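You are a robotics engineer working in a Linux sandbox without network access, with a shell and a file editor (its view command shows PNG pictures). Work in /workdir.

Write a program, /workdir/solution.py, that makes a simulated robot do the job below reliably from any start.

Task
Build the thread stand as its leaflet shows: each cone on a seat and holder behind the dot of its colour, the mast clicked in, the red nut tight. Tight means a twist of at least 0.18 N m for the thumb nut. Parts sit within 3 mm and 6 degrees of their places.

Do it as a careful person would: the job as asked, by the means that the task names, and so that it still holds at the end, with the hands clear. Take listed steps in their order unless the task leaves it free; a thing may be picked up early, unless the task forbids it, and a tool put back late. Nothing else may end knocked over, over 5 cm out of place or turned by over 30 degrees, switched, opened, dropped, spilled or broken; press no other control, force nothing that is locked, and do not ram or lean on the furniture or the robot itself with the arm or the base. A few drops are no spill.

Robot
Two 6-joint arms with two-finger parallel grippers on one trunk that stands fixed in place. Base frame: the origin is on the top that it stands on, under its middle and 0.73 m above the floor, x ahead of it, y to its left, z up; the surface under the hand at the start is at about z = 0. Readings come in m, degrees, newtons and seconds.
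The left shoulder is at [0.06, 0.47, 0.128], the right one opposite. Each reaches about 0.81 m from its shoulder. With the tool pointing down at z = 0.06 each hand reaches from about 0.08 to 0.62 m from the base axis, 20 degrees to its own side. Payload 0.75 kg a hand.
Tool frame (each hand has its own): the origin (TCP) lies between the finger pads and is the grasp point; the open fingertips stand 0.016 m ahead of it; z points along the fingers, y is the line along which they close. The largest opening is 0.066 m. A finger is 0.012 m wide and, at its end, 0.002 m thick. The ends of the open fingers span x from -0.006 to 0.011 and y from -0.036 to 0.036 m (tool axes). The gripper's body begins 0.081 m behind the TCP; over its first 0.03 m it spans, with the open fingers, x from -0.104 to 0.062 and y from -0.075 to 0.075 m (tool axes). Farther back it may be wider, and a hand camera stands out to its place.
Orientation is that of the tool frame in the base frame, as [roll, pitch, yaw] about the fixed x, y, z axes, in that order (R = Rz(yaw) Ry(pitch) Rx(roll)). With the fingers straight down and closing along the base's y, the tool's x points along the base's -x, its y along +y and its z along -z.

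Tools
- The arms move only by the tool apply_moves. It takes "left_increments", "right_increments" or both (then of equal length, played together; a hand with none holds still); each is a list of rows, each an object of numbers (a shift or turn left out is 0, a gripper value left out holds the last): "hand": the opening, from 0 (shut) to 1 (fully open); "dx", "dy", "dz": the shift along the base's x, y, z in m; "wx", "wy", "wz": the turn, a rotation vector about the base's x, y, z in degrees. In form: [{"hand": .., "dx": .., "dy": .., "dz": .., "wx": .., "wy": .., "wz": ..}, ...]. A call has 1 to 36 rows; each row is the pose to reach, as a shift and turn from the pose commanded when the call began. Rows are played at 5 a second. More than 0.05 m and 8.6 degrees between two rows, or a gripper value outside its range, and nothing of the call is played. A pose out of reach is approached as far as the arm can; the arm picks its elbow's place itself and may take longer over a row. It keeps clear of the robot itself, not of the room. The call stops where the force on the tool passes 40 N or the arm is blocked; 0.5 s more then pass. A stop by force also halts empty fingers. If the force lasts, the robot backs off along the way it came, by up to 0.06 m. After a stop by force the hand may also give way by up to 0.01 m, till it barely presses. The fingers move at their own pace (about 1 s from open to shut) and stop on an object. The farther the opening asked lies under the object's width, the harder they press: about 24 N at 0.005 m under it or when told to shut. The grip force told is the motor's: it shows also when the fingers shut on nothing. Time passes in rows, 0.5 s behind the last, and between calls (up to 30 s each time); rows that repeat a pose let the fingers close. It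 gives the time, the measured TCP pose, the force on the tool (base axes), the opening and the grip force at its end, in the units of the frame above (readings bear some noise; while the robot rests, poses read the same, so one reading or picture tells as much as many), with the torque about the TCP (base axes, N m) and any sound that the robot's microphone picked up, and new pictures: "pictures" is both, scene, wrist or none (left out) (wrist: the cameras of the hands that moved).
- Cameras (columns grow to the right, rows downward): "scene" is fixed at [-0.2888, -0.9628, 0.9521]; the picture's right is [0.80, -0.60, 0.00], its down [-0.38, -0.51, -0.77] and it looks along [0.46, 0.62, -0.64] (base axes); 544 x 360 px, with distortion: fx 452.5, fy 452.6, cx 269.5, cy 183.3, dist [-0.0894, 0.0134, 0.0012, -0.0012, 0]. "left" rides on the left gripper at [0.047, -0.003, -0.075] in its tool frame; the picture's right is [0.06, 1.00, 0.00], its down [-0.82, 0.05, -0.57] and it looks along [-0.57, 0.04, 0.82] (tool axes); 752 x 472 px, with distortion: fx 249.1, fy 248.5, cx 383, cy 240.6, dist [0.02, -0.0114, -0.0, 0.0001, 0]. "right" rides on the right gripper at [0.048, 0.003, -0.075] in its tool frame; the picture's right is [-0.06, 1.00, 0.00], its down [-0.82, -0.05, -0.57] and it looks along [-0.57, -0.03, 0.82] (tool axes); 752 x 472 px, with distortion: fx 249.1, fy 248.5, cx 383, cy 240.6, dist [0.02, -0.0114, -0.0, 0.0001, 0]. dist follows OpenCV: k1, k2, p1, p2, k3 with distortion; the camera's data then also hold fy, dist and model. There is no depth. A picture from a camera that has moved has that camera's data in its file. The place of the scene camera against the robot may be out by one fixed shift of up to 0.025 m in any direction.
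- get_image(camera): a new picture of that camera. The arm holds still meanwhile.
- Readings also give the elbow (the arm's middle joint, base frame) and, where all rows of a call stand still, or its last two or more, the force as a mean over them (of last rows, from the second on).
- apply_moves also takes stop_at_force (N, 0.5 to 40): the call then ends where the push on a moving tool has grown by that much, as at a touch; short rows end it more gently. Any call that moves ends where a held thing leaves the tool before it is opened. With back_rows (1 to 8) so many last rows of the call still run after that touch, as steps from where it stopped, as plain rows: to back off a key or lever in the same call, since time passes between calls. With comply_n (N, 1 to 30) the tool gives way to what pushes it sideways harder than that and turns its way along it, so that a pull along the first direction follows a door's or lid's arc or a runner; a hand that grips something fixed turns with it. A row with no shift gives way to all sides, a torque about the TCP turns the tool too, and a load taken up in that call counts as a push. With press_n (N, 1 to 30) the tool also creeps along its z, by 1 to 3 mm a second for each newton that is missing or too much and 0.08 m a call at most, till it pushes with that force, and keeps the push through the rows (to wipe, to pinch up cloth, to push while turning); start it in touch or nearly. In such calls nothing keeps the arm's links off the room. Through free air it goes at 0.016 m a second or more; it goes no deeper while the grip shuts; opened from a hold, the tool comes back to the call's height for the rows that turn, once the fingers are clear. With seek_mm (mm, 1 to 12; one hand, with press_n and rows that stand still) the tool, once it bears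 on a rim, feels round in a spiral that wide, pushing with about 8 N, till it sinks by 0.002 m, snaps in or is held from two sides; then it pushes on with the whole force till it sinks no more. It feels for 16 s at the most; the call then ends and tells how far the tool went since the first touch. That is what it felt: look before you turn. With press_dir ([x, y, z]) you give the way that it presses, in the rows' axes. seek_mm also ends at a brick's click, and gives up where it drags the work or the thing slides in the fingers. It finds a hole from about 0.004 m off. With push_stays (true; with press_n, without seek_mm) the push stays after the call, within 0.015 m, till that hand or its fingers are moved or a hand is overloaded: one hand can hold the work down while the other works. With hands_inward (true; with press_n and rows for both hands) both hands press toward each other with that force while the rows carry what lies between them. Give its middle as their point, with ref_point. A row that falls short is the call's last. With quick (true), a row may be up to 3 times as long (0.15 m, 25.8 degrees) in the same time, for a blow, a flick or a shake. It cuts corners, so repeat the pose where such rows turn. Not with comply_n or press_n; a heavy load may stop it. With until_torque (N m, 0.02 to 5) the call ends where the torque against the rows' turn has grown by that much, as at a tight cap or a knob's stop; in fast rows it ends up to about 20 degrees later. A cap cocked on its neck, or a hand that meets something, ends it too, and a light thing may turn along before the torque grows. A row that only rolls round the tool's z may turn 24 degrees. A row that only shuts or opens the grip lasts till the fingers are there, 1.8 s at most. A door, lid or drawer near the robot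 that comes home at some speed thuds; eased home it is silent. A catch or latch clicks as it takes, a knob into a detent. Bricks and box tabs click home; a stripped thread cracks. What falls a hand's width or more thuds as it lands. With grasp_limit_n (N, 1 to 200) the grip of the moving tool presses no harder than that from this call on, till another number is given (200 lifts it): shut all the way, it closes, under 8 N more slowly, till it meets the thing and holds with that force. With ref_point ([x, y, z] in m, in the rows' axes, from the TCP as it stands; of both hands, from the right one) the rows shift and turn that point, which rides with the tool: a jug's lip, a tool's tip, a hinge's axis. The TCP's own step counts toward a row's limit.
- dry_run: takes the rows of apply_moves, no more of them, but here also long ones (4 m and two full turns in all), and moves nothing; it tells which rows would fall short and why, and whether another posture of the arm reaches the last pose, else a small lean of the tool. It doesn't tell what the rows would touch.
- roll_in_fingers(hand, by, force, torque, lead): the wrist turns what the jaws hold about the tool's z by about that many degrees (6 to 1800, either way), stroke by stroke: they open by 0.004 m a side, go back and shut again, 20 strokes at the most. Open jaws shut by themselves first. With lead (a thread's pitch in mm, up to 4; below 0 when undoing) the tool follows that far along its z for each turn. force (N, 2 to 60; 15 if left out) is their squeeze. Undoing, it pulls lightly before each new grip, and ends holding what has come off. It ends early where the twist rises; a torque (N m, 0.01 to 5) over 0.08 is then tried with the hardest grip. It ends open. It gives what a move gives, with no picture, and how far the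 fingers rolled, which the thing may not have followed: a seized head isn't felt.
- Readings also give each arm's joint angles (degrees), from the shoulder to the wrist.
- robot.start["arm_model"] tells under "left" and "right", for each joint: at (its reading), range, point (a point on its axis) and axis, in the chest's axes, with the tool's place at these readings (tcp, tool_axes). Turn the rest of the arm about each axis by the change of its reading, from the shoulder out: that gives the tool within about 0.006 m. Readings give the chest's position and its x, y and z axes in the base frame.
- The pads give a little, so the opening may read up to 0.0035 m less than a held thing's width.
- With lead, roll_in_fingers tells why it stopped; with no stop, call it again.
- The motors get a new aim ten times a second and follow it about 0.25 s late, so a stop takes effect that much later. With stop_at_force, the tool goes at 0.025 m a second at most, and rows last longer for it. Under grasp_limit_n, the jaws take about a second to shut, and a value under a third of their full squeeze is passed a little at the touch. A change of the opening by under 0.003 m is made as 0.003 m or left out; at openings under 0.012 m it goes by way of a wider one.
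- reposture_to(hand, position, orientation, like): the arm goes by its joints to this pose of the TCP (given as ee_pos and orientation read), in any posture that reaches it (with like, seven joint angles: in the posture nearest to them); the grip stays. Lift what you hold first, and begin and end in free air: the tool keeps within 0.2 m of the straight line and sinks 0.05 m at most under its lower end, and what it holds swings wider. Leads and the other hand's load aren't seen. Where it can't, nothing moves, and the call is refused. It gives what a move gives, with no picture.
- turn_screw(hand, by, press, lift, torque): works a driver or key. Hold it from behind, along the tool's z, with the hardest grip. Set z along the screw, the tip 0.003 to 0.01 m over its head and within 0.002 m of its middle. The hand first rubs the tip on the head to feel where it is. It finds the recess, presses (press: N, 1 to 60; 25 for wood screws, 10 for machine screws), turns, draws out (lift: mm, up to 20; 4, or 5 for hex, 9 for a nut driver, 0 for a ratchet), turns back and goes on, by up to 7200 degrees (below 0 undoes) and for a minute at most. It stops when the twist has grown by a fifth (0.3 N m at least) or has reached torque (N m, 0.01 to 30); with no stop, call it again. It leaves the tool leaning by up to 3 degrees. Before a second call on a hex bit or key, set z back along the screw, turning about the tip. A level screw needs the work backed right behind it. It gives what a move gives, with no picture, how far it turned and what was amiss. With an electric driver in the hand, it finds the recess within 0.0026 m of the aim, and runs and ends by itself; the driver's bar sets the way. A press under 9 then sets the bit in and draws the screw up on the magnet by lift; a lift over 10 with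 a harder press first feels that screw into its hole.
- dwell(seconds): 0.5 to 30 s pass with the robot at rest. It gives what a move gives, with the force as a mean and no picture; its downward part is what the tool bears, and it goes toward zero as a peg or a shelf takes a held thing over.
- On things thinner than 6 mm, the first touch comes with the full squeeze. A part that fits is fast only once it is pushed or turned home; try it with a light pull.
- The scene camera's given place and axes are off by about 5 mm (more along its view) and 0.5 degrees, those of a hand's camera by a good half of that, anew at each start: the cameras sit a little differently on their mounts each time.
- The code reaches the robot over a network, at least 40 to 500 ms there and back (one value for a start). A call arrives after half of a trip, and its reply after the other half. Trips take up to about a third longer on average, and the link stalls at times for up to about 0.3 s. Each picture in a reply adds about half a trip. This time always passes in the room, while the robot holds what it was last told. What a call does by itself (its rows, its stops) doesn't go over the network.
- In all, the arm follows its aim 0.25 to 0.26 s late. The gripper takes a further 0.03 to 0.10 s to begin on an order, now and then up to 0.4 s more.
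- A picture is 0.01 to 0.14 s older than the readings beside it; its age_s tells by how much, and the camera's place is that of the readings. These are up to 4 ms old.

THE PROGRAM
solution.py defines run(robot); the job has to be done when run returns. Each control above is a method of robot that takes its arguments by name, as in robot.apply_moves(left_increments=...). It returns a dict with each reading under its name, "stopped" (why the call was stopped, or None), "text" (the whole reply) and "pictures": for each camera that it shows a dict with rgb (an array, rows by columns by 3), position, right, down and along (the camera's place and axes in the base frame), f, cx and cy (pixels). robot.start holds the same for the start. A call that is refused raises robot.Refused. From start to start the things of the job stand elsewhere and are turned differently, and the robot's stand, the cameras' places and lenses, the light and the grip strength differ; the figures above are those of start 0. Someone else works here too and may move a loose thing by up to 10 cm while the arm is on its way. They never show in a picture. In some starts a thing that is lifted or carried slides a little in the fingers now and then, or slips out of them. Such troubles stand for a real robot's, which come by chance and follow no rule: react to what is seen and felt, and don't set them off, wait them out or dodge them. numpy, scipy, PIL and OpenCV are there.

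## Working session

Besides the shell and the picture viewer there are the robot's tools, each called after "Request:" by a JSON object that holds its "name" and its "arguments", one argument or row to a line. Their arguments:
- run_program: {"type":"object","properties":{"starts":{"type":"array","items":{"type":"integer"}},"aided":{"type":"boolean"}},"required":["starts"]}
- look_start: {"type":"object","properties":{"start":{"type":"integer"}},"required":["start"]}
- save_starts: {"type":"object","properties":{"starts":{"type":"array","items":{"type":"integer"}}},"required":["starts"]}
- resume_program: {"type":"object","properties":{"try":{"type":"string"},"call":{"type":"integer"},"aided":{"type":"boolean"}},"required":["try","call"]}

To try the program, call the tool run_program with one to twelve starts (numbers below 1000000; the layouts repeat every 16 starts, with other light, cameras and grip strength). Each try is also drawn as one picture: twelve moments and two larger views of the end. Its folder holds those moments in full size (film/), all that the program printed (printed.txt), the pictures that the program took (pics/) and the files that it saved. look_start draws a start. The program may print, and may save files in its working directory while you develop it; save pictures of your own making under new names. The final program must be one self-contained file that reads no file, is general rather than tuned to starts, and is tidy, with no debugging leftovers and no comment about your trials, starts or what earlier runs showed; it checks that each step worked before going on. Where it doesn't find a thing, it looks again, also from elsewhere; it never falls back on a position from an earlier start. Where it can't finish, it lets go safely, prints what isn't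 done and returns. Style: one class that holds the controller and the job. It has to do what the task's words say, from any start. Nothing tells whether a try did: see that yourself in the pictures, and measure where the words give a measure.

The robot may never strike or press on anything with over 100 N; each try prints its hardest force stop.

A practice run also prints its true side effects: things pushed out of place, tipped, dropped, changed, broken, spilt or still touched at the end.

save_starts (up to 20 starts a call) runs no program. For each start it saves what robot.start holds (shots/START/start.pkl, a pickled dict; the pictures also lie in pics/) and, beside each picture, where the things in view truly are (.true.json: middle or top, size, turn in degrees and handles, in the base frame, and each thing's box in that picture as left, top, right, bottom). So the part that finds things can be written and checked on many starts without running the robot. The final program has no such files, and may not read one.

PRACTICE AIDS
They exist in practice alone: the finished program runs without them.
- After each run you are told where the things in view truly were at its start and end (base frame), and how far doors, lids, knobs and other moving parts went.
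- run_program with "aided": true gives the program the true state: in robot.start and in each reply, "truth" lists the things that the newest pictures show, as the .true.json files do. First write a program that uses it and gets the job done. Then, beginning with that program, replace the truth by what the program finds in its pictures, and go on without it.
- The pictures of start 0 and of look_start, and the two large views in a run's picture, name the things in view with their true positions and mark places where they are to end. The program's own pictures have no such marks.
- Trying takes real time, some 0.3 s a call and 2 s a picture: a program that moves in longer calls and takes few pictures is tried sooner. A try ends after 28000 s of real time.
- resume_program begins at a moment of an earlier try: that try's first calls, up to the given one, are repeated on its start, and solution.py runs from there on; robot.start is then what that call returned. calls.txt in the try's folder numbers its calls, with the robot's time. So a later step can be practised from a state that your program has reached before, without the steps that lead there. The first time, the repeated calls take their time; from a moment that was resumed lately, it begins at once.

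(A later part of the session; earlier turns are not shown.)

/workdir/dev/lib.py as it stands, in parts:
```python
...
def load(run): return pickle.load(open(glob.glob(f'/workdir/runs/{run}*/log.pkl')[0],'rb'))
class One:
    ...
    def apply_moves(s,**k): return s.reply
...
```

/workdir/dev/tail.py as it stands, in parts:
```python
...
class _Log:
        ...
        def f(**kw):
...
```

Request:
{"name": "run_program", "arguments": {
  "starts": [212,213,217,218,219,220,221,222]
}}

```text
start 212: the program ran to its end; ended at 861 s after 453 calls; force stops 0; side effects: none; picture: runs/036_start212/film.png
truly, at the start (base frame, m): cone seat middle [0.322, 0.152, 0.006], turned -74.0 degrees; cone holder middle [0.105, 0.052, 0.021], turned -62.0 degrees; overlock thread cone middle [0.353, -0.45, 0.054], turned -61.0 degrees; cone seat middle [0.33, 0.25, 0.006], turned -71.0 degrees; cone holder middle [0.165, 0.107, 0.021], turned -101.0 degrees; overlock thread cone middle [0.466, -0.463, 0.054], turned -66.0 degrees; cone seat middle [0.412, 0.154, 0.006], turned -89.0 degrees; cone holder middle [0.189, 0.047, 0.021], turned -99.0 degrees; overlock thread cone middle [0.249, -0.339, 0.054], turned -56.0 degrees; cone seat middle [0.58, 0.214, 0.006], turned -116.0 degrees; cone holder middle [0.287, -0.039, 0.021], turned -121.0 degrees; overlock thread cone middle [0.42, -0.351, 0.054], turned -109.0 degrees; thread guide bar middle [0.164, -0.103, 0.006], turned -3.0 degrees; brass collar middle [0.161, -0.034, 0.005], turned -34.0 degrees; square mast middle [0.16, -0.218, 0.111], turned -96.0 degrees; thumb nut middle [0.296, -0.221, 0.008], turned -96.0 degrees
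truly, at the end (base frame, m): cone seat middle [0.41, -0.214, 0.018], turned -149.0 degrees; overlock thread cone middle [0.41, 0.054, 0.077], turned -32.0 degrees; cone seat middle [0.41, 0.054, 0.018], turned -86.0 degrees; cone holder middle [0.41, 0.054, 0.044], turned -71.0 degrees; overlock thread cone middle [0.41, -0.028, 0.077], turned -7.0 degrees; cone seat middle [0.41, -0.132, 0.018], turned -90.0 degrees; overlock thread cone middle [0.41, -0.131, 0.077], turned -41.0 degrees; cone seat middle [0.41, -0.028, 0.018], turned -162.0 degrees; cone holder middle [0.409, -0.214, 0.044], turned -154.0 degrees; overlock thread cone middle [0.409, -0.215, 0.077], turned -95.0 degrees; thread guide bar middle [0.41, -0.081, 0.184], turned 87.0 degrees; square mast middle [0.41, -0.08, 0.114], turned -90.0 degrees; thumb nut middle [0.41, -0.081, 0.208], turned -121.0 degrees; press ram middle [0.405, 0.449, 0.054], turned -90.0 degrees; pivot pin middle [0.405, 0.399, 0.03], turned -90.0 degrees; palm knob middle [0.26, 0.505, 0.013], turned -90.0 degrees
The thread stand is built.
real 581 cpu 41

start 213: the program ran to its end; ended at 848 s after 428 calls; force stops 0; side effects: none; picture: runs/036_start213/film.png
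truly, at the start (base frame, m): cone seat middle [0.306, 0.051, 0.006], turned -105.0 degrees; cone holder middle [0.116, 0.01, 0.021], turned -76.0 degrees; overlock thread cone middle [0.292, -0.531, 0.054], turned -95.0 degrees; cone seat middle [0.386, 0.162, 0.006], turned -109.0 degrees; cone holder middle [0.219, 0.037, 0.021], turned -120.0 degrees; overlock thread cone middle [0.525, -0.508, 0.054], turned 167.0 degrees; cone seat middle [0.387, 0.063, 0.006], turned -96.0 degrees; cone holder middle [0.192, -0.055, 0.021], turned -116.0 degrees; overlock thread cone middle [0.295, -0.383, 0.054], turned -113.0 degrees; cone seat middle [0.49, 0.121, 0.006], turned -116.0 degrees; cone holder middle [0.23, -0.126, 0.021], turned -75.0 degrees; overlock thread cone middle [0.38, -0.457, 0.054], turned -88.0 degrees; thread guide bar middle [0.306, -0.149, 0.006], turned -92.0 degrees; brass collar middle [0.068, -0.109, 0.005], turned -135.0 degrees; square mast middle [0.154, -0.343, 0.111], turned -109.0 degrees; thumb nut middle [0.193, -0.254, 0.008], turned -77.0 degrees
truly, at the end (base frame, m): cone seat middle [0.411, -0.314, 0.018], turned -106.0 degrees; overlock thread cone middle [0.41, -0.046, 0.077], turned -35.0 degrees; cone seat middle [0.41, -0.046, 0.018], turned -123.0 degrees; overlock thread cone middle [0.411, -0.127, 0.077], turned -148.0 degrees; cone seat middle [0.41, -0.232, 0.018], turned -22.0 degrees; cone holder middle [0.41, -0.231, 0.044], turned -115.0 degrees; overlock thread cone middle [0.408, -0.231, 0.077], turned -98.0 degrees; cone seat middle [0.41, -0.127, 0.018], turned -144.0 degrees; cone holder middle [0.411, -0.314, 0.044], turned -104.0 degrees; overlock thread cone middle [0.412, -0.313, 0.077], turned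 -58.0 degrees; thread guide bar middle [0.41, -0.18, 0.183], turned -90.0 degrees; brass collar middle [0.41, -0.18, 0.194], turned -126.0 degrees; square mast middle [0.41, -0.18, 0.113], turned -180.0 degrees; thumb nut middle [0.41, -0.18, 0.207], turned 103.0 degrees; mast block middle [0.153, -0.344, 0.02], turned -108.0 degrees
The thread stand is built.
real 575 cpu 38

start 217: the program ran to its end; ended at 908 s after 463 calls; force stops 0; side effects: none; picture: runs/036_start217/film.png
truly, at the start (base frame, m): cone seat middle [0.321, 0.101, 0.006], turned -95.0 degrees; cone holder middle [0.203, 0.124, 0.021], turned -85.0 degrees; overlock thread cone middle [0.399, -0.495, 0.054], turned -91.0 degrees; cone seat middle [0.396, 0.234, 0.006], turned -93.0 degrees; cone holder middle [0.174, -0.037, 0.021], turned -122.0 degrees; overlock thread cone middle [0.604, -0.392, 0.054], turned -104.0 degrees; cone seat middle [0.415, 0.091, 0.006], turned -87.0 degrees; cone holder middle [0.212, 0.036, 0.021], turned -106.0 degrees; overlock thread cone middle [0.366, -0.393, 0.054], turned -68.0 degrees; cone seat middle [0.516, 0.207, 0.006], turned 90.0 degrees; cone holder middle [0.21, -0.126, 0.021], turned -85.0 degrees; overlock thread cone middle [0.472, -0.412, 0.054], turned -98.0 degrees; thread guide bar middle [0.308, -0.132, 0.006], turned -90.0 degrees; brass collar middle [0.154, -0.165, 0.005], turned 144.0 degrees; square mast middle [0.241, -0.374, 0.111], turned -97.0 degrees; thumb nut middle [0.227, -0.187, 0.008], turned -83.0 degrees
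truly, at the end (base frame, m): cone seat middle [0.411, -0.182, 0.018], turned -110.0 degrees; cone holder middle [0.41, 0.005, 0.044], turned -67.0 degrees; overlock thread cone middle [0.408, 0.005, 0.077], turned -45.0 degrees; cone seat middle [0.41, 0.005, 0.018], turned -154.0 degrees; overlock thread cone middle [0.408, -0.077, 0.077], turned -75.0 degrees; cone seat middle [0.41, -0.264, 0.018], turned -132.0 degrees; overlock thread cone middle [0.41, -0.18, 0.077], turned -39.0 degrees; cone seat middle [0.409, -0.078, 0.018], turned 52.0 degrees; cone holder middle [0.409, -0.264, 0.044], turned -115.0 degrees; overlock thread cone middle [0.409, -0.264, 0.077], turned -81.0 degrees; thread guide bar middle [0.41, -0.13, 0.183], turned -90.0 degrees; square mast middle [0.41, -0.13, 0.113], turned -90.0 degrees; thumb nut middle [0.41, -0.13, 0.207], turned 122.0 degrees; mast block middle [0.241, -0.374, 0.02], turned -97.0 degrees; press ram middle [0.405, 0.399, 0.054], turned -90.0 degrees; palm knob middle [0.26, 0.455, 0.013], turned -90.0 degrees
The thread stand is built.
real 596 cpu 43

start 218: the program ran to its end; ended at 918 s after 423 calls; force stops 0; side effects: none; picture: runs/036_start218/film.png
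truly, at the start (base frame, m): cone seat middle [0.355, 0.149, 0.006], turned -91.0 degrees; cone holder middle [0.168, 0.082, 0.021], turned -122.0 degrees; overlock thread cone middle [0.362, -0.432, 0.054], turned -82.0 degrees; cone seat middle [0.314, 0.223, 0.006], turned -92.0 degrees; cone holder middle [0.265, 0.14, 0.021], turned -94.0 degrees; overlock thread cone middle [0.526, -0.439, 0.054], turned -128.0 degrees; cone seat middle [0.44, 0.159, 0.006], turned -95.0 degrees; cone holder middle [0.175, -0.01, 0.021], turned -100.0 degrees; overlock thread cone middle [0.369, -0.348, 0.054], turned -80.0 degrees; cone seat middle [0.469, 0.26, 0.006], turned -84.0 degrees; cone holder middle [0.243, -0.081, 0.021], turned -111.0 degrees; overlock thread cone middle [0.447, -0.32, 0.054], turned -88.0 degrees; thread guide bar middle [0.299, -0.045, 0.006], turned -88.0 degrees; brass collar middle [0.076, -0.139, 0.005], turned -39.0 degrees; square mast middle [0.268, -0.333, 0.111], turned -73.0 degrees; thumb nut middle [0.295, -0.251, 0.008], turned 117.0 degrees
truly, at the end (base frame, m): cone seat middle [0.411, -0.214, 0.018], turned -150.0 degrees; overlock thread cone middle [0.41, 0.055, 0.077], turned -66.0 degrees; cone seat middle [0.411, -0.028, 0.018], turned -76.0 degrees; cone holder middle [0.41, 0.055, 0.044], turned -90.0 degrees; overlock thread cone middle [0.41, -0.028, 0.077], turned -83.0 degrees; cone seat middle [0.41, -0.132, 0.018], turned -125.0 degrees; overlock thread cone middle [0.411, -0.13, 0.077], turned -65.0 degrees; cone seat middle [0.41, 0.054, 0.018], turned -98.0 degrees; cone holder middle [0.411, -0.214, 0.044], turned -125.0 degrees; overlock thread cone middle [0.41, -0.214, 0.077], turned -72.0 degrees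; thread guide bar middle [0.41, -0.08, 0.183], turned -90.0 degrees; brass collar middle [0.41, -0.079, 0.194], turned -88.0 degrees; square mast middle [0.41, -0.08, 0.113], turned 0.0 degrees; thumb nut middle [0.41, -0.08, 0.207], turned 79.0 degrees; mast block middle [0.267, -0.333, 0.02], turned -73.0 degrees; press ram middle [0.405, 0.449, 0.054], turned -90.0 degrees
Starting the step anew: the holder is not where it was.
The thread stand is built.
real 619 cpu 43

start 219: the program ran to its end; ended at 902 s after 484 calls; force stops 0; side effects: none; picture: runs/036_start219/film.png
truly, at the start (base frame, m): cone seat middle [0.264, 0.096, 0.006], turned -113.0 degrees; cone holder middle [0.291, 0.185, 0.021], turned -107.0 degrees; overlock thread cone middle [0.278, -0.44, 0.054], turned -61.0 degrees; cone seat middle [0.272, 0.28, 0.006], turned -70.0 degrees; cone holder middle [0.157, 0.164, 0.021], turned -75.0 degrees; overlock thread cone middle [0.494, -0.437, 0.054], turned -69.0 degrees; cone seat middle [0.375, 0.162, 0.006], turned -103.0 degrees; cone holder middle [0.243, -0.027, 0.021], turned -84.0 degrees; overlock thread cone middle [0.296, -0.352, 0.054], turned 168.0 degrees; cone seat middle [0.449, 0.259, 0.006], turned -2.0 degrees; cone holder middle [0.188, 0.034, 0.021], turned -84.0 degrees; overlock thread cone middle [0.384, -0.346, 0.054], turned -94.0 degrees; thread guide bar middle [0.123, -0.048, 0.006], turned -97.0 degrees; brass collar middle [0.196, -0.426, 0.005], turned -103.0 degrees; square mast middle [0.192, -0.313, 0.111], turned -67.0 degrees; thumb nut middle [0.191, -0.123, 0.008], turned -95.0 degrees
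truly, at the end (base frame, m): cone seat middle [0.36, -0.214, 0.018], turned -68.0 degrees; cone holder middle [0.36, 0.054, 0.044], turned -108.0 degrees; overlock thread cone middle [0.36, 0.052, 0.077], turned -4.0 degrees; cone seat middle [0.36, 0.054, 0.018], turned -84.0 degrees; cone holder middle [0.36, -0.029, 0.044], turned -74.0 degrees; overlock thread cone middle [0.359, -0.029, 0.077], turned -22.0 degrees; cone seat middle [0.36, -0.132, 0.018], turned -163.0 degrees; cone holder middle [0.36, -0.214, 0.044], turned -113.0 degrees; overlock thread cone middle [0.361, -0.132, 0.077], turned -162.0 degrees; cone seat middle [0.36, -0.028, 0.018], turned -9.0 degrees; overlock thread cone middle [0.36, -0.214, 0.077], turned -78.0 degrees; thread guide bar middle [0.36, -0.08, 0.183], turned -90.0 degrees; brass collar middle [0.36, -0.08, 0.194], turned 165.0 degrees; square mast middle [0.36, -0.08, 0.113], turned 0.0 degrees; thumb nut middle [0.36, -0.08, 0.207], turned 93.0 degrees; pivot pin middle [0.355, 0.399, 0.03], turned -90.0 degrees
Starting the step anew: the cone slipped out of the fingers.
The thread stand is built.
real 617 cpu 36

start 220: the program ran to its end; ended at 986 s after 521 calls; force stops 0; side effects: none; picture: runs/036_start220/film.png
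truly, at the start (base frame, m): cone seat middle [0.335, 0.091, 0.006], turned -82.0 degrees; cone holder middle [0.173, 0.131, 0.021], turned 112.0 degrees; overlock thread cone middle [0.343, -0.494, 0.054], turned -94.0 degrees; cone seat middle [0.363, 0.204, 0.006], turned -87.0 degrees; cone holder middle [0.302, -0.004, 0.021], turned -121.0 degrees; overlock thread cone middle [0.573, -0.433, 0.054], turned -93.0 degrees; cone seat middle [0.411, 0.097, 0.006], turned -85.0 degrees; cone holder middle [0.288, -0.084, 0.021], turned -89.0 degrees; overlock thread cone middle [0.376, -0.361, 0.054], turned -88.0 degrees; cone seat middle [0.464, 0.226, 0.006], turned 26.0 degrees; cone holder middle [0.242, -0.02, 0.021], turned -89.0 degrees; overlock thread cone middle [0.471, -0.397, 0.054], turned -96.0 degrees; thread guide bar middle [0.148, -0.088, 0.006], turned 73.0 degrees; brass collar middle [0.481, -0.193, 0.005], turned 79.0 degrees; square mast middle [0.245, -0.326, 0.111], turned -114.0 degrees; thumb nut middle [0.303, -0.187, 0.008], turned 7.0 degrees
truly, at the end (base frame, m): cone seat middle [0.411, -0.264, 0.018], turned 158.0 degrees; cone holder middle [0.41, 0.004, 0.044], turned 144.0 degrees; overlock thread cone middle [0.41, 0.005, 0.077], turned -34.0 degrees; cone seat middle [0.41, -0.078, 0.018], turned -119.0 degrees; cone holder middle [0.41, -0.078, 0.044], turned -106.0 degrees; overlock thread cone middle [0.41, -0.078, 0.077], turned -48.0 degrees; cone seat middle [0.411, -0.182, 0.018], turned -10.0 degrees; cone holder middle [0.41, -0.264, 0.044], turned -120.0 degrees; overlock thread cone middle [0.41, -0.181, 0.077], turned -59.0 degrees; cone seat middle [0.41, 0.005, 0.018], turned 25.0 degrees; overlock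 thread cone middle [0.41, -0.264, 0.077], turned -79.0 degrees; thread guide bar middle [0.409, -0.13, 0.184], turned 90.0 degrees; brass collar middle [0.409, -0.13, 0.195], turned 16.0 degrees; square mast middle [0.41, -0.13, 0.114], turned -90.0 degrees; thumb nut middle [0.41, -0.13, 0.208], turned -87.0 degrees; press ram middle [0.405, 0.399, 0.054], turned -90.0 degrees
Starting the step anew: the way to the seat's place is barred.
Starting the step anew: the seat does not sit in its place.
The thread stand is built.
real 641 cpu 45

start 221: the program ran to its end; ended at 795 s after 422 calls; force stops 0; side effects: none; picture: runs/036_start221/film.png
truly, at the start (base frame, m): cone seat middle [0.268, 0.106, 0.006], turned -71.0 degrees; cone holder middle [0.108, 0.095, 0.021], turned -75.0 degrees; overlock thread cone middle [0.201, -0.328, 0.054], turned -77.0 degrees; cone seat middle [0.245, 0.222, 0.006], turned -75.0 degrees; cone holder middle [0.114, 0.027, 0.021], turned -127.0 degrees; overlock thread cone middle [0.428, -0.5, 0.054], turned 149.0 degrees; cone seat middle [0.389, 0.106, 0.006], turned -72.0 degrees; cone holder middle [0.186, 0.022, 0.021], turned -87.0 degrees; overlock thread cone middle [0.292, -0.354, 0.054], turned -125.0 degrees; cone seat middle [0.377, 0.21, 0.006], turned -162.0 degrees; cone holder middle [0.187, -0.056, 0.021], turned -87.0 degrees; overlock thread cone middle [0.394, -0.348, 0.054], turned -69.0 degrees; thread guide bar middle [0.254, -0.123, 0.006], turned -98.0 degrees; brass collar middle [0.443, 0.026, 0.005], turned 138.0 degrees; square mast middle [0.079, -0.248, 0.111], turned -66.0 degrees; thumb nut middle [0.179, -0.13, 0.008], turned -73.0 degrees
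truly, at the end (base frame, m): cone seat middle [0.36, -0.264, 0.018], turned 169.0 degrees; cone holder middle [0.36, 0.004, 0.044], turned -44.0 degrees; overlock thread cone middle [0.359, 0.004, 0.077], turned -61.0 degrees; cone seat middle [0.36, 0.005, 0.018], turned -74.0 degrees; overlock thread cone middle [0.36, -0.077, 0.077], turned -151.0 degrees; cone seat middle [0.36, -0.182, 0.018], turned 4.0 degrees; overlock thread cone middle [0.361, -0.181, 0.077], turned -94.0 degrees; cone seat middle [0.36, -0.078, 0.018], turned 153.0 degrees; overlock thread cone middle [0.361, -0.263, 0.077], turned -53.0 degrees; thread guide bar middle [0.36, -0.13, 0.183], turned -90.0 degrees; brass collar middle [0.359, -0.13, 0.194], turned 91.0 degrees; square mast middle [0.36, -0.13, 0.113], turned -90.0 degrees; thumb nut middle [0.36, -0.13, 0.207], turned -129.0 degrees; pivot pin middle [0.355, 0.349, 0.03], turned -90.0 degrees; press lever middle [0.275, 0.41, 0.015], turned -90.0 degrees; palm knob middle [0.21, 0.455, 0.013], turned -90.0 degrees
The thread stand is built.
real 549 cpu 37

start 222: the program ran to its end; ended at 984 s after 525 calls; force stops 0; side effects: none; picture: runs/036_start222/film.png
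truly, at the start (base frame, m): cone seat middle [0.254, 0.147, 0.006], turned -88.0 degrees; cone holder middle [0.161, 0.175, 0.021], turned -115.0 degrees; overlock thread cone middle [0.294, -0.485, 0.054], turned -70.0 degrees; cone seat middle [0.306, 0.23, 0.006], turned -94.0 degrees; cone holder middle [0.085, 0.013, 0.021], turned -116.0 degrees; overlock thread cone middle [0.424, -0.494, 0.054], turned -86.0 degrees; cone seat middle [0.332, 0.113, 0.006], turned -74.0 degrees; cone holder middle [0.201, 0.05, 0.021], turned -80.0 degrees; overlock thread cone middle [0.307, -0.394, 0.054], turned -89.0 degrees; cone seat middle [0.505, 0.147, 0.006], turned -73.0 degrees; cone holder middle [0.208, -0.089, 0.021], turned -87.0 degrees; overlock thread cone middle [0.385, -0.403, 0.054], turned -85.0 degrees; thread guide bar middle [0.267, -0.144, 0.006], turned -90.0 degrees; brass collar middle [0.416, -0.103, 0.005], turned -19.0 degrees; square mast middle [0.175, -0.352, 0.111], turned -62.0 degrees; thumb nut middle [0.118, -0.145, 0.008], turned -118.0 degrees
truly, at the end (base frame, m): cone seat middle [0.361, -0.078, 0.018], turned -119.0 degrees; cone holder middle [0.36, 0.004, 0.044], turned -101.0 degrees; overlock thread cone middle [0.359, 0.004, 0.077], turned -11.0 degrees; cone seat middle [0.36, 0.004, 0.018], turned -155.0 degrees; overlock thread cone middle [0.36, -0.079, 0.077], turned -26.0 degrees; cone seat middle [0.359, -0.264, 0.018], turned 2.0 degrees; overlock thread cone middle [0.361, -0.183, 0.077], turned -57.0 degrees; cone seat middle [0.36, -0.182, 0.018], turned -148.0 degrees; cone holder middle [0.359, -0.264, 0.044], turned -116.0 degrees; overlock thread cone middle [0.358, -0.264, 0.077], turned -55.0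 degrees; thread guide bar middle [0.36, -0.13, 0.183], turned 90.0 degrees; brass collar middle [0.36, -0.13, 0.194], turned 179.0 degrees; square mast middle [0.36, -0.13, 0.113], turned 0.0 degrees; thumb nut middle [0.36, -0.13, 0.207], turned -165.0 degrees; press ram middle [0.355, 0.399, 0.054], turned -90.0 degrees; pivot pin middle [0.355, 0.349, 0.03], turned -90.0 degrees
The thread stand is built.
real 689 cpu 51
```

```bash
cd /workdir && python3 dev/summ.py 036 | cut -c1-900; for s in 212 220; do grep -A400 "PLAN mast" runs/036_start$s/dbg.txt | grep -E "press|placed|BLOCK|MISS|PLAN|STOP|tight|TIGHT|mast " | cut -c1-130; done
```

```text
036_start212 seL seL20 seL>t se10 se30 nr nr hoL10 ho10 ho ho co30 np np co10 co co ma10 ba10 co20 <314 MISS 5.0> <318 blocked 20> <323 hand 0.84 [-6  0  2  0 22  0]> nu10 <347 MISS -3.5> <351 blocked 7> <394 the torque grew by the amount asked; the c> <445 the torque grew by the amount asked; the c> TIGHT True 

036_start213 seL20 seL20>t se se30 se20 ho10 <143 placed 0.8 [0 0 3 0 0 0]> ho ho <178 placed 0.83 [0 0 3 0 0 0]> ho co10 co co co ma <267 again 0.45 [ -0.46 -0.15 -11.01]> <press 22> <284 placed 0.81 [0 0 3 0 0 1]> ba20 co10 <306 again 0.85 [ 3.12 -6.82 -0.83]> <317 MISS 3.5> <322 blocked 20> <327 hand 0.81 [-5  0  0  0 18  0]> nu <354 MISS -5.0> <417 the torque grew by the amount asked; the c> TIGHT True 

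036_start217 seL10 seL30 se20 se30 nr nr nr nr hoL10 ho ho ho co20 np co10 co co ma <press 22> ba co10 <341 MISS -3.5> <345 blocked 15> <350 hand 0.6 [0 0 3 0 0 0]> <352 hand 0.93 [  5   0  -6   0 -17   0]> nu <378 MISS -5.0> <439 the torque grew by the amount asked; the c> <453 the torque grew by the amount asked; the c> TIGHT True 

036_start218 seL seL20 seL10>t se se30 nr nr nr nr hoL <122 again 0.9 [75.94 57.82 1.53]> <122 SB the holder is not where it was> hoL ho10 ho ho co30 np np co20 co co ma10 ba20 co20 <316 MISS -3.5> nu20 <340 MISS 3.5> <344 blocked 5> <349 hand 0.88 [-2  0  1  0  8  0]> <414 the torque grew by the amount asked; the c> TIGHT True 

036_start219 seL seL10 seL30 se20 nr nr hoL hoL10 <144 placed 0.79 [0 0 3 0 0 0]> ho ho co20 co10 <211 the held thing left the tool; the commande> <211 SB the cone slipped out of the fingers> <213 again 0.91 [ 12.19 -55.03 -60.97]> co20 co co ma ba10 co-12 <320 MISS -3.5> <324 blocked 15> <334 blocked 16> <343 blocked 23> <353 blocked 17> <362 blocked 17> <372 blocked 23> <381 blocked 16> <386 hand 0.82 [-6  0  0  0 21  0]> nu nr nr <415 MISS -5.0> <474 the torque grew by the amount asked; the c> TIGHT True 

036_start220 seL10 seL30 <69 blocked 51> <72 hand 0.16 [1 1 1 0 0 0]> <79 blocked 61> <82 hand 0.48 [-1  2 13  0 37  0]> <93 blocked 83> <94 SB the way to the seat's place is barred> <102 placed 0.18 [ 3 -4 -1  0  0  0]> nr nr <104 placed 0.27 [-2  5 -7  0  0  0]> <106 placed 0.15 [-1 -3  3  0  0  0]> <106 SB the seat does not sit in its place> <109 again 0.95 [-9.04 13.53 0.95]> se se30 nr nr se20 hoL10 ho ho <218 placed 0.86 [0 0 3 0 0 0]> ho co>t co20 np co10 co co ma ba10 co10 <381 MISS 3.5> <387 blocked 17> <392 hand 0.9 [-8  0  2  0 35  0]> <402 blocked 21> <413 blocked 20> nu <440 MISS -3.5> <445 blocked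 6> <499 the torque grew by the amount asked; the c> <513 the torque grew by the amount asked; the c> TIGHT True 

036_start221 seL10 seL20 se30 se20 hoL10 ho ho ho coL10>t co10 co co co ma ba10 co <317 MISS 5.0> <321 blocked 21> <326 hand 0.89 [-4  0  0  0 16  0]> nu <349 MISS 3.5> <354 blocked 7> <414 the torque grew by the amount asked; the c> TIGHT True 

036_start222 seL10 seL20 seL10>t se se30 hoL10 <144 placed 0.69 [0 0 3 0 0 0]> ho ho-12 ho co>t co10 co co <260 hand 0.86 [ 5  0 21  0  0  0]> co ma ba10 nr co <335 MISS 3.5> <341 blocked 16> <346 hand 0.65 [-8  0  0  0 41  0]> <358 blocked 13> <363 hand 0.93 [-4  0 -1  0 18  0]> <374 blocked 12> <384 blocked 12> <389 hand 0.81 [ 0  0  5  0 32  0]> <402 blocked 14> <419 blocked 9> <430 blocked 8> nu <454 MISS -3.5> <458 blocked 5> <518 the torque grew by the amount asked; the c> TIGHT True 

[261 460s] PLAN mast [ 155.87 -219.38] right 10 0.12 mast
[263 465s] locate mast 0.66 [-0.46 -1.61  0.39 -0.45  0.08  0.42]
[265 467s] locate mast 0.69 [-0.31 -0.81  0.2  -0.23  0.06  0.67]
[278 489s] press 15 [410.43 -81.55  11.79] True
[281 494s] placed 0.69 [ 0.07 -0.04  0.45  0.1   0.19 -1.2 ]
[281 494s] PLAN bar [ 161.67 -104.28] right 10 3.88 bar
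[291 514s] mast 0.65 75 [ 0.2  -0.09 -0.06  0.01  0.03 -0.  ]
[301 528s] placed 0.89 [ 0.09 -0.04  0.62  0.02 -0.   -0.21]
[301 528s] PLAN collar [159.45 -35.08] right 20 4.28 collar
[312 547s] mast 0.84 101 [ 0.07 -0.05  0.34  0.13 -0.07 -0.13]
[314 550s] MISS 5.0
[318 556s] BLOCKED 20
[321 560s] mast 0.94 100 [-0.32 -0.17 -0.14  0.18 -0.07 -0.23]
[333 577s] placed 0.91 [-0.12 -0.08  0.62  0.02 -0.01  0.  ]
[333 577s] PLAN nut [ 292.49 -222.67] right 10 5.14 nut
[345 601s] mast 0.77 167 [ 0.36 -0.35 -0.96  0.31  0.19 -0.02]
[347 603s] MISS -3.5
[351 610s] BLOCKED 7
[354 613s] mast 0.75 162 [-0.04  0.39  0.16  0.09  0.1  -0.1 ]
[394 724s] STOP apply_moves stopped in row 4 (right hand): the torque grew by the amount asked; the commanded pose is now the meas
[395 725s] tight -0.09 -65
[396 726s] tight 0.08 -62
[397 727s] tight 0.02 -59
[398 728s] tight -0.0 -56
[399 729s] tight 0.03 -53
[400 730s] tight 0.01 -50
[401 730s] tight -0.01 -47
[402 732s] tight 0.06 -44
[445 849s] STOP apply_moves stopped in row 3 (right hand): the torque grew by the amount asked; the commanded pose is now the meas
[446 850s] tight -0.1 -81
[447 851s] tight 0.08 -78
[448 852s] tight 0.34 -76
[449 853s] tight 0.41 -74
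[449 853s] TIGHT True
[452 856s] placed 0.94 [ 0.05 -0.55  2.02  0.02 -0.01 -0.01]
[328 584s] PLAN mast [ 246.36 -327.19] right 0 0.08 mast
[330 588s] locate mast 0.75 [-2.15  1.21  0.16  0.21 -0.07 -0.29]
[332 591s] locate mast 0.79 [-0.35 -0.24  0.52 -0.01  0.03 -0.06]
[346 615s] press 15 [ 411.63 -127.59   11.77] True
[349 620s] placed 0.82 [ 0.14 -0.1  -0.33  0.12  0.2  -1.15]
[349 620s] PLAN bar [147.   -87.83] right 10 3.44 bar
[359 638s] mast 0.7 76 [-0.51  0.25  0.12  0.01 -0.01  0.1 ]
[369 652s] placed 0.94 [-0.14 -0.21  0.37  0.06  0.    0.09]
[369 652s] PLAN collar [269.4  -90.25] right 10 4.08 collar
[379 670s] mast 0.92 99 [-0.22 -0.56  0.15  0.02  0.09  0.06]
[381 672s] MISS 3.5
[387 682s] BLOCKED 17
[390 685s] mast 0.89 100 [-0.02 -0.02  0.07  0.03  0.07  0.04]
[402 703s] BLOCKED 21
[405 706s] mast 0.91 91 [0.62 1.29 0.05 0.38 0.11 0.28]
[413 717s] BLOCKED 20
[416 720s] mast 0.87 91 [ 0.1  -0.15 -0.15  0.47  0.08  0.27]
[427 735s] placed 0.94 [-0.05 -0.05  0.35  0.02 -0.02 -0.  ]
[427 735s] PLAN nut [ 303.55 -186.15] right 0 3.32 nut
[438 757s] mast 0.87 205 [-1.04 -1.45  0.15 -0.11  0.07  0.02]
[440 759s] MISS -3.5
[445 766s] BLOCKED 6
[448 772s] mast 0.83 163 [ 0.19  0.81 -0.35 -0.14 -0.02 -0.04]
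[499 949s] STOP apply_moves stopped in row 28 (right hand): the torque grew by the amount asked; the commanded pose is now the mea
[500 950s] tight 0.14 33
[501 951s] tight 0.12 36
[502 952s] tight 0.22 39
[503 953s] tight 0.24 41
[504 954s] tight 0.3 44
[505 955s] tight 0.34 47
[506 956s] tight 0.3 50
[507 957s] tight 0.43 53
[513 970s] STOP apply_moves stopped in row 2 (right hand): the torque grew by the amount asked; the commanded pose is now the meas
[514 970s] tight -0.03 -152
[515 972s] tight 0.34 -151
[516 972s] tight 0.56 -148
[516 972s] TIGHT True
[519 976s] placed 0.92 [ 0.13 -0.15  1.46 -0.01  0.01 -0.  ]
```

```bash
cd /workdir && dev/x <<'E'
import re
for name,i0 in (('036_start212',276),('036_start220',344),('036_start221',270),('036_start218',275)):
    C=load(name); print(name)
    for i,(n,k,r) in enumerate(C):
        if i<i0: continue
        t=r['text']; m=re.findall(r'[^\n]*(?:sound|snap|click|crack|thud)[^\n]*',t); f=r['right_contact_force']
        if m or f[2]<-11: print('  ',i,np.round(f,1),np.round(r['right_ee_pos'][2],3),round(r['right_width']*1000),m)
E
grep -h "press " runs/03*/dbg.txt | awk '{print $4, $(NF-1), $NF}' | tr -d ']' | sort | awk '{printf "%s %s %s; ",$1,$2,$3}'
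```

```text
036_start212
   278 [ 8.1  8.  19.3] 0.166 15 ['heard: snap']
   290 [-16.1 -18.6 -12.2] 0.25 22 []
   295 [-16.5 -16.7 -11.4] 0.243 22 []
   311 [-16.5 -13.8 -11.1] 0.247 20 []
   344 [-16.9 -18.6 -12.3] 0.247 31 []
   345 [-16.8 -17.6 -11.5] 0.247 31 []
   352 [-14.7 -16.2 -11.3] 0.246 31 []
   353 [-17.1 -17.9 -11.6] 0.245 31 []
   354 [-15.3 -17.3 -12. ] 0.245 31 []
   366 [-17.1 -15.4 -11.1] 0.228 43 []
   395 [ -3.3  -4.2 -11.2] 0.234 30 []
   404 [-18.8 -16.5 -11.4] 0.235 43 []
   410 [-19.3 -17.  -11.1] 0.225 42 []
   427 [-18.9 -17.4 -11.3] 0.222 43 []
   445 [-16.8 -16.1 -11.4] 0.222 31 []
   451 [-17.9 -17.  -11.8] 0.252 41 []
   452 [-16.6 -16.5 -12.2] 0.252 41 []
036_start220
   346 [ 8.   8.5 22.1] 0.162 15 ['heard: snap']
   348 [-15.2 -15.4 -11.9] 0.238 27 []
   349 [-14.2 -15.3 -11.5] 0.238 27 []
   358 [-16.2 -15.2 -12.8] 0.241 21 []
   359 [-14.1 -14.9 -12.3] 0.241 21 []
   378 [-18.2 -16.1 -13.8] 0.241 21 []
   389 [-17.5 -16.9 -14.2] 0.242 20 []
   390 [-17.2 -15.9 -12.2] 0.242 20 []
   437 [-20.3 -19.1 -15.4] 0.24 30 []
   438 [-19.4 -16.8 -14.6] 0.24 30 []
   446 [-19.4 -16.8 -14. ] 0.239 30 []
   447 [-16.7 -20.9 -13.4] 0.242 30 []
   448 [-16.4 -19.2 -13.6] 0.242 30 []
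   452 [-15.4 -14.9 -11.6] 0.232 30 []
   500 [-18.4 -19.2 -13.3] 0.215 30 []
   501 [-18.3 -17.9 -12.1] 0.215 30 []
   502 [-16.5 -17.3 -11.4] 0.216 30 []
   518 [-17.3 -16.9 -13.6] 0.256 42 []
   519 [-15.6 -17.4 -12.7] 0.256 42 []
036_start221
   282 [ 5.9  6.3 23.9] 0.165 16 ['heard: snap']
   284 [-15.5 -15.2 -11.6] 0.237 27 []
   314 [-16.4 -18.7 -11.7] 0.244 20 []
   323 [-15.9 -17.4 -13.6] 0.245 20 []
   324 [-15.5 -17.5 -12.6] 0.245 20 []
   346 [-17.6 -18.3 -12.1] 0.247 30 []
   347 [-15.9 -16.6 -12.1] 0.247 30 []
   355 [-15.  -17.2 -12. ] 0.246 30 []
   356 [-17.6 -17.2 -12.4] 0.245 30 []
   357 [-15.7 -17.7 -11.8] 0.245 30 []
   415 [  6.6   4.8 -12.3] 0.22 30 []
   416 [  6.4   4.7 -12.1] 0.22 30 []
   417 [  7.2   5.5 -11.1] 0.221 30 []
   418 [  7.9   8.1 -11.3] 0.221 30 []
   420 [-13.7 -14.6 -12.2] 0.26 42 []
036_start218
   280 [10.7 10.8 21.9] 0.162 15 ['heard: snap']
   282 [-18.8 -20.7 -13.7] 0.236 28 []
   283 [-16.8 -19.3 -13.4] 0.236 28 []
   292 [-16.8 -17.5 -11.7] 0.241 22 []
   297 [-16.9 -15.8 -11.8] 0.234 22 []
   313 [-18.  -18.1 -12.4] 0.242 21 []
   314 [-17.8 -16.8 -12.3] 0.243 21 []
   337 [-17.  -17.5 -12.9] 0.242 30 []
   338 [-16.3 -16.4 -11.3] 0.243 30 []
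   345 [-14.1 -15.5 -11.2] 0.241 30 []
   346 [-16.8 -19.  -12.1] 0.243 30 []
   347 [-15.9 -17.8 -12.2] 0.243 30 []
   357 [-21.9 -16.2 -11.5] 0.221 43 []
   358 [-22.8 -17.5 -12.6] 0.223 43 []
   370 [-22.3 -16.5 -11.9] 0.221 43 []
   371 [-22.2 -16.9 -11.8] 0.222 43 []
   375 [-21.9 -16.8 -11.2] 0.223 43 []
   384 [-22.6 -17.  -12.1] 0.221 43 []
   392 [-22.1 -16.3 -11.1] 0.219 43 []
   396 [-21.9 -16.2 -11.4] 0.219 43 []
   418 [ -9.5 -19.8 -11.2] 0.219 30 []
15 True ; 15 11.42 True; 15 11.52 True; 15 11.61 True; 15 11.64 True; 15 11.72 True; 15 11.75 True; 15 11.77 True; 15 11.77 True; 15 11.79 True; 15 11.82 True; 15 11.82 True; 15 11.86 True; 15 11.89 True; 15 12.01 True; 15 12.19 True; 15 12.27 True; 15 12.32 True; 15 12.37 False; 15 12.48 True; 15 12.53 True; 15 12.92 False; 15 12.95 False; 15 12.97 False; 15 12.97 False; 15 12.97 False; 15 12.98 False; 15 13.22 False; 15 13.32 True; 15 14.78 True; 22 10.72 True; 22 11.33 True; 22 11.77 True; 22 11.82 True; 22 11.84 True; 22 12.05 True; 22 8.43 True; 22 8.49 True; 
```

```bash
cd /workdir && cat > solution.py <<'E'
def run(robot):
    r = robot.start
    print("at", r["time_s"], r["right_ee_pos"], r["right_width"])
    if abs(r["right_width"] - 0.030) < 0.002 and r["time_s"] > 800:
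        r = robot.apply_moves(right_increments=[{"dz": 0.0}] * 8, press_n=24, press_dir=[0, 0, -1], pictures="both")
        print(r["right_ee_pos"], r["right_contact_force"], [l for l in r["text"].split("\n") if "heard" in l])
    else:
        robot.get_image(camera="scene")
E
grep -A60 "PLAN nut" runs/036_start212/dbg.txt | grep -E "turn|lowered|mouth|BLOCK" | cut -c1-120 | head -40
```

```text
[348 604s] mouth [ 0.34 -0.23 -0.05 -0.15  0.14 -0.02]
[349 606s] lowered [-0.43 -1.1   8.01  0.94 -0.9   0.04] 0
[350 608s] lowered [-0.42 -0.89 12.55  1.35 -1.34  0.06] -5
[351 610s] lowered [-0.5  -0.77 17.39  1.82 -1.86 -0.13] -10
[351 610s] BLOCKED 7
[357 616s] mouth [-0.28 -0.33  0.91 -0.11  0.1  -0.04]
[358 618s] lowered [-0.46  0.27  1.31 -0.12  0.09 -0.11] 0
[359 620s] turn 9 [408.02 -84.06 205.76] 69 [-15.4, -21.6, -10.4] -0.02 0.0303
[364 635s] turn 22 [408.02 -84.3  202.14] 76 [-14.3, -17.8, -4.4] 0.05 0.03
[370 651s] turn 22 [408.07 -83.88 207.56] 76 [-15.0, -19.8, -1.4] 0.06 0.0303
[376 668s] turn 23 [407.81 -83.97 206.26] 76 [-14.5, -17.4, 0.6] 0.12 0.0307
[380 681s] turn 23 [407.24 -83.94 200.56] 76 [-17.6, -21.9, -5.0] 0.07 0.03
[384 696s] turn 23 [407.54 -83.79 201.76] 75 [-15.1, -20.8, -4.9] -0.01 0.0307
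[390 714s] turn 23 [409.08 -84.39 201.01] 75 [-15.3, -21.0, -4.3] 0.11 0.0307
[394 724s] turn 23 [408.2  -85.25 196.42] -68 [-15.5, -15.1, -7.9] -0.17 0.03
[408 743s] turn 23 [407.91 -82.42 202.06] 77 [-14.4, -20.3, -6.1] 0.03 0.0307
[413 760s] turn 23 [408.2  -83.61 199.2 ] 77 [-15.7, -19.7, -4.7] 0.12 0.0307
[419 778s] turn 23 [408.82 -84.81 199.99] 77 [-15.7, -20.4, -3.9] 0.13 0.03
[425 792s] turn 23 [409.51 -83.9  199.1 ] 76 [-12.6, -18.9, -1.5] 0.15 0.0307
[431 807s] turn 23 [409.37 -84.14 197.79] 77 [-7.7, -10.8, 0.4] 0.15 0.0307
[437 825s] turn 23 [407.51 -84.09 197.82] 77 [-14.5, -20.1, -4.3] 0.08 0.03
[441 840s] turn 23 [407.92 -83.88 196.7 ] 76 [-13.8, -20.1, -4.0] 0.27 0.0307
[445 849s] turn 23 [408.26 -84.37 199.86] -82 [-16.8, -16.1, -11.4] -0.32 0.0307
```

Request:
{"name": "resume_program", "arguments": {
  "try": "036_start212",
  "call": 449
}}

```text
start 212: the program ran to its end; ended at 855 s after 1 calls; force stops 0; side effects: ts nut is still touched; picture: runs/037_start212/film.png
truly, at the start (base frame, m): cone seat middle [0.322, 0.152, 0.006], turned -74.0 degrees; cone holder middle [0.105, 0.052, 0.021], turned -62.0 degrees; overlock thread cone middle [0.353, -0.45, 0.054], turned -61.0 degrees; cone seat middle [0.33, 0.25, 0.006], turned -71.0 degrees; cone holder middle [0.165, 0.107, 0.021], turned -101.0 degrees; overlock thread cone middle [0.466, -0.463, 0.054], turned -66.0 degrees; cone seat middle [0.412, 0.154, 0.006], turned -89.0 degrees; cone holder middle [0.189, 0.047, 0.021], turned -99.0 degrees; overlock thread cone middle [0.249, -0.339, 0.054], turned -56.0 degrees; cone seat middle [0.58, 0.214, 0.006], turned -116.0 degrees; cone holder middle [0.287, -0.039, 0.021], turned -121.0 degrees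; overlock thread cone middle [0.42, -0.351, 0.054], turned -109.0 degrees; thread guide bar middle [0.164, -0.103, 0.006], turned -3.0 degrees; brass collar middle [0.161, -0.034, 0.005], turned -34.0 degrees; square mast middle [0.16, -0.218, 0.111], turned -96.0 degrees; thumb nut middle [0.296, -0.221, 0.008], turned -96.0 degrees
truly, at the end (base frame, m): cone seat middle [0.41, -0.214, 0.018], turned -149.0 degrees; overlock thread cone middle [0.41, 0.054, 0.077], turned -32.0 degrees; cone seat middle [0.41, 0.054, 0.018], turned -86.0 degrees; cone holder middle [0.41, 0.054, 0.044], turned -71.0 degrees; overlock thread cone middle [0.41, -0.028, 0.077], turned -7.0 degrees; cone seat middle [0.41, -0.132, 0.018], turned -90.0 degrees; cone holder middle [0.41, -0.132, 0.044], turned -115.0 degrees; overlock thread cone middle [0.41, -0.131, 0.077], turned -41.0 degrees; cone seat middle [0.41, -0.028, 0.018], turned -162.0 degrees; cone holder middle [0.409, -0.214, 0.044], turned -154.0 degrees; overlock thread cone middle [0.409, -0.215, 0.077], turned -95.0 degrees; thread guide bar middle [0.41, -0.08, 0.183], turned 86.0 degrees; brass collar middle [0.41, -0.08, 0.194], turned -56.0 degrees; square mast middle [0.41, -0.08, 0.113], turned -91.0 degrees; thumb nut middle [0.41, -0.08, 0.207], turned -123.0 degrees; thread stand leaflet middle [0.607, -0.113, 0.133], turned -94.0 degrees
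at 853.1 [0.4088, -0.0772, 0.2223] 0.0307
[0.4078, -0.0777, 0.2169] [17.5, 15.6, 22.6] ['heard: snap']
```

Request:
{"name": "resume_program", "arguments": {
  "try": "036_start212",
  "call": 358
}}

```text
start 212: the program ran to its end; ended at 618 s after 1 calls; force stops 0; side effects: ts nut is still touched; picture: runs/038_start212/film.png
truly, at the start (base frame, m): cone seat middle [0.322, 0.152, 0.006], turned -74.0 degrees; cone holder middle [0.105, 0.052, 0.021], turned -62.0 degrees; overlock thread cone middle [0.353, -0.45, 0.054], turned -61.0 degrees; cone seat middle [0.33, 0.25, 0.006], turned -71.0 degrees; cone holder middle [0.165, 0.107, 0.021], turned -101.0 degrees; overlock thread cone middle [0.466, -0.463, 0.054], turned -66.0 degrees; cone seat middle [0.412, 0.154, 0.006], turned -89.0 degrees; cone holder middle [0.189, 0.047, 0.021], turned -99.0 degrees; overlock thread cone middle [0.249, -0.339, 0.054], turned -56.0 degrees; cone seat middle [0.58, 0.214, 0.006], turned -116.0 degrees; cone holder middle [0.287, -0.039, 0.021], turned -121.0 degrees; overlock thread cone middle [0.42, -0.351, 0.054], turned -109.0 degrees; thread guide bar middle [0.164, -0.103, 0.006], turned -3.0 degrees; brass collar middle [0.161, -0.034, 0.005], turned -34.0 degrees; square mast middle [0.16, -0.218, 0.111], turned -96.0 degrees; thumb nut middle [0.296, -0.221, 0.008], turned -96.0 degrees
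truly, at the end (base frame, m): cone seat middle [0.41, -0.214, 0.018], turned -149.0 degrees; overlock thread cone middle [0.41, 0.054, 0.077], turned -32.0 degrees; cone seat middle [0.41, 0.054, 0.018], turned -86.0 degrees; cone holder middle [0.41, 0.054, 0.044], turned -71.0 degrees; overlock thread cone middle [0.41, -0.028, 0.077], turned -7.0 degrees; cone seat middle [0.41, -0.132, 0.018], turned -90.0 degrees; cone holder middle [0.41, -0.132, 0.044], turned -115.0 degrees; overlock thread cone middle [0.41, -0.131, 0.077], turned -41.0 degrees; cone seat middle [0.41, -0.028, 0.018], turned -162.0 degrees; cone holder middle [0.409, -0.214, 0.044], turned -154.0 degrees; overlock thread cone middle [0.409, -0.215, 0.077], turned -95.0 degrees; thread guide bar middle [0.41, -0.08, 0.183], turned 90.0 degrees; brass collar middle [0.41, -0.08, 0.194], turned -53.0 degrees; square mast middle [0.41, -0.08, 0.113], turned -91.0 degrees; thumb nut middle [0.41, -0.08, 0.215], turned -96.0 degrees; thread stand leaflet middle [0.607, -0.113, 0.133], turned -94.0 degrees
at 617.6 [0.4072, -0.0761, 0.2292] 0.0307
```

Request:
{"name": "resume_program", "arguments": {
  "try": "036_start220",
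  "call": 448
}}

```text
start 220: the program ran to its end; ended at 772 s after 1 calls; force stops 0; side effects: ts nut is still touched; picture: runs/039_start220/film.png
truly, at the start (base frame, m): cone seat middle [0.335, 0.091, 0.006], turned -82.0 degrees; cone holder middle [0.173, 0.131, 0.021], turned 112.0 degrees; overlock thread cone middle [0.343, -0.494, 0.054], turned -94.0 degrees; cone seat middle [0.363, 0.204, 0.006], turned -87.0 degrees; cone holder middle [0.302, -0.004, 0.021], turned -121.0 degrees; overlock thread cone middle [0.573, -0.433, 0.054], turned -93.0 degrees; cone seat middle [0.411, 0.097, 0.006], turned -85.0 degrees; cone holder middle [0.288, -0.084, 0.021], turned -89.0 degrees; overlock thread cone middle [0.376, -0.361, 0.054], turned -88.0 degrees; cone seat middle [0.464, 0.226, 0.006], turned 26.0 degrees; cone holder middle [0.242, -0.02, 0.021], turned -89.0 degrees; overlock thread cone middle [0.471, -0.397, 0.054], turned -96.0 degrees; thread guide bar middle [0.148, -0.088, 0.006], turned 73.0 degrees; brass collar middle [0.481, -0.193, 0.005], turned 79.0 degrees; square mast middle [0.245, -0.326, 0.111], turned -114.0 degrees; thumb nut middle [0.303, -0.187, 0.008], turned 7.0 degrees
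truly, at the end (base frame, m): cone seat middle [0.411, -0.264, 0.018], turned 158.0 degrees; cone holder middle [0.41, 0.004, 0.044], turned 144.0 degrees; overlock thread cone middle [0.41, 0.005, 0.077], turned -34.0 degrees; cone seat middle [0.41, -0.078, 0.018], turned -119.0 degrees; cone holder middle [0.41, -0.078, 0.044], turned -106.0 degrees; overlock thread cone middle [0.41, -0.078, 0.077], turned -48.0 degrees; cone seat middle [0.411, -0.182, 0.018], turned -10.0 degrees; cone holder middle [0.41, -0.264, 0.044], turned -120.0 degrees; overlock thread cone middle [0.41, -0.181, 0.077], turned -59.0 degrees; cone seat middle [0.41, 0.005, 0.018], turned 25.0 degrees; cone holder middle [0.41, -0.182, 0.044], turned -90.0 degrees; overlock thread cone middle [0.41, -0.264, 0.077], turned -79.0 degrees; thread guide bar middle [0.41, -0.13, 0.183], turned 90.0 degrees; brass collar middle [0.41, -0.13, 0.194], turned 17.0 degrees; square mast middle [0.41, -0.13, 0.113], turned -90.0 degrees; thumb nut middle [0.393, -0.102, 0.233], turned -53.0 degrees
at 771.6 [0.3923, -0.0985, 0.2427] 0.0304
```

```bash
cd /workdir; grep -A90 "PLAN nut" runs/036_start220/dbg.txt | grep -E "turn|lowered|mouth|BLOCK" | cut -c1-120 | head -40; ls runs/036_start220/film | head -30; grep -n "tighten" -r dev/*.md 2>/dev/null | head
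```

```text
[442 761s] mouth [-0.    0.19 -0.42  0.01 -0.18  0.01]
[443 763s] lowered [-0.05 -0.55  6.68  0.41 -0.54  0.01] 0
[444 764s] lowered [ 0.16 -0.64 11.46  0.81 -0.9  -0.09] -5
[445 766s] lowered [ 0.09 -0.7  16.13  1.48 -1.57 -0.08] -10
[445 766s] BLOCKED 6
[453 777s] mouth [-0.19  0.58  4.19  0.43 -0.36 -0.09]
[454 779s] lowered [ 0.51 -0.21  1.95  0.23 -0.25 -0.2 ] 0
[455 786s] turn 27 [ 408.25 -129.08  205.98] 146 [13.9, 12.5, 6.0] 0.1 0.0304
[461 810s] turn 43 [ 408.31 -129.59  204.88] 139 [16.6, 15.9, 10.2] 0.06 0.0308
[467 832s] turn 43 [ 408.15 -129.68  203.3 ] 138 [17.4, 17.5, 9.3] 0.06 0.0308
[473 855s] turn 43 [ 408.23 -129.08  202.79] 145 [18.0, 16.8, 10.3] 0.05 0.0304
[479 877s] turn 43 [ 408.18 -129.62  200.3 ] 144 [13.6, 12.7, 4.9] 0.07 0.0304
[486 902s] turn 43 [ 408.11 -129.86  197.62] 144 [0.8, 1.1, -6.3] 0.07 0.0304
[494 929s] turn 43 [ 408.34 -130.48  202.59] 143 [7.3, 7.2, 4.6] 0.11 0.0304
[499 949s] turn 43 [ 408.61 -130.14  197.54] 32 [8.1, 6.9, 6.9] -0.21 0.0304
[513 970s] turn 43 [ 408.64 -129.48  196.51] -153 [6.8, 7.1, 6.6] -0.43 0.0301
00_0s.png
01_40s.png
02_85s.png
03_114s.png
04_166s.png
05_236s.png
06_335s.png
07_462s.png
08_637s.png
09_745s.png
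10_875s.png
11_986s.png
```

```bash
cd /workdir && cat > solution.py <<'E'
def run(robot):
    def show(tag, r):
        print(tag, r["time_s"], r["right_ee_pos"], r["right_contact_force"], [l for l in r["text"].split("\n") if "heard" in l], r["stopped"])
    def press(n):
        show("press %d" % n, robot.apply_moves(right_increments=[{"dz": 0.0}] * 8, press_n=n, press_dir=[0, 0, -1]))
    show("start", robot.start)
    press(24)
    for n in (1, 2, 4, 6, 9, 12):
        show("pull %d" % n, robot.apply_moves(right_increments=[{"dz": 0.0}] * 10, press_n=n, press_dir=[0, 0, 1]))
        press(24)
    for up in (3, 5, 7, 9):
        show("up %d" % up, robot.apply_moves(right_increments=[{"dz": up * 1e-3}] * 4))
        press(24)
E
```

```text
(no output)
```

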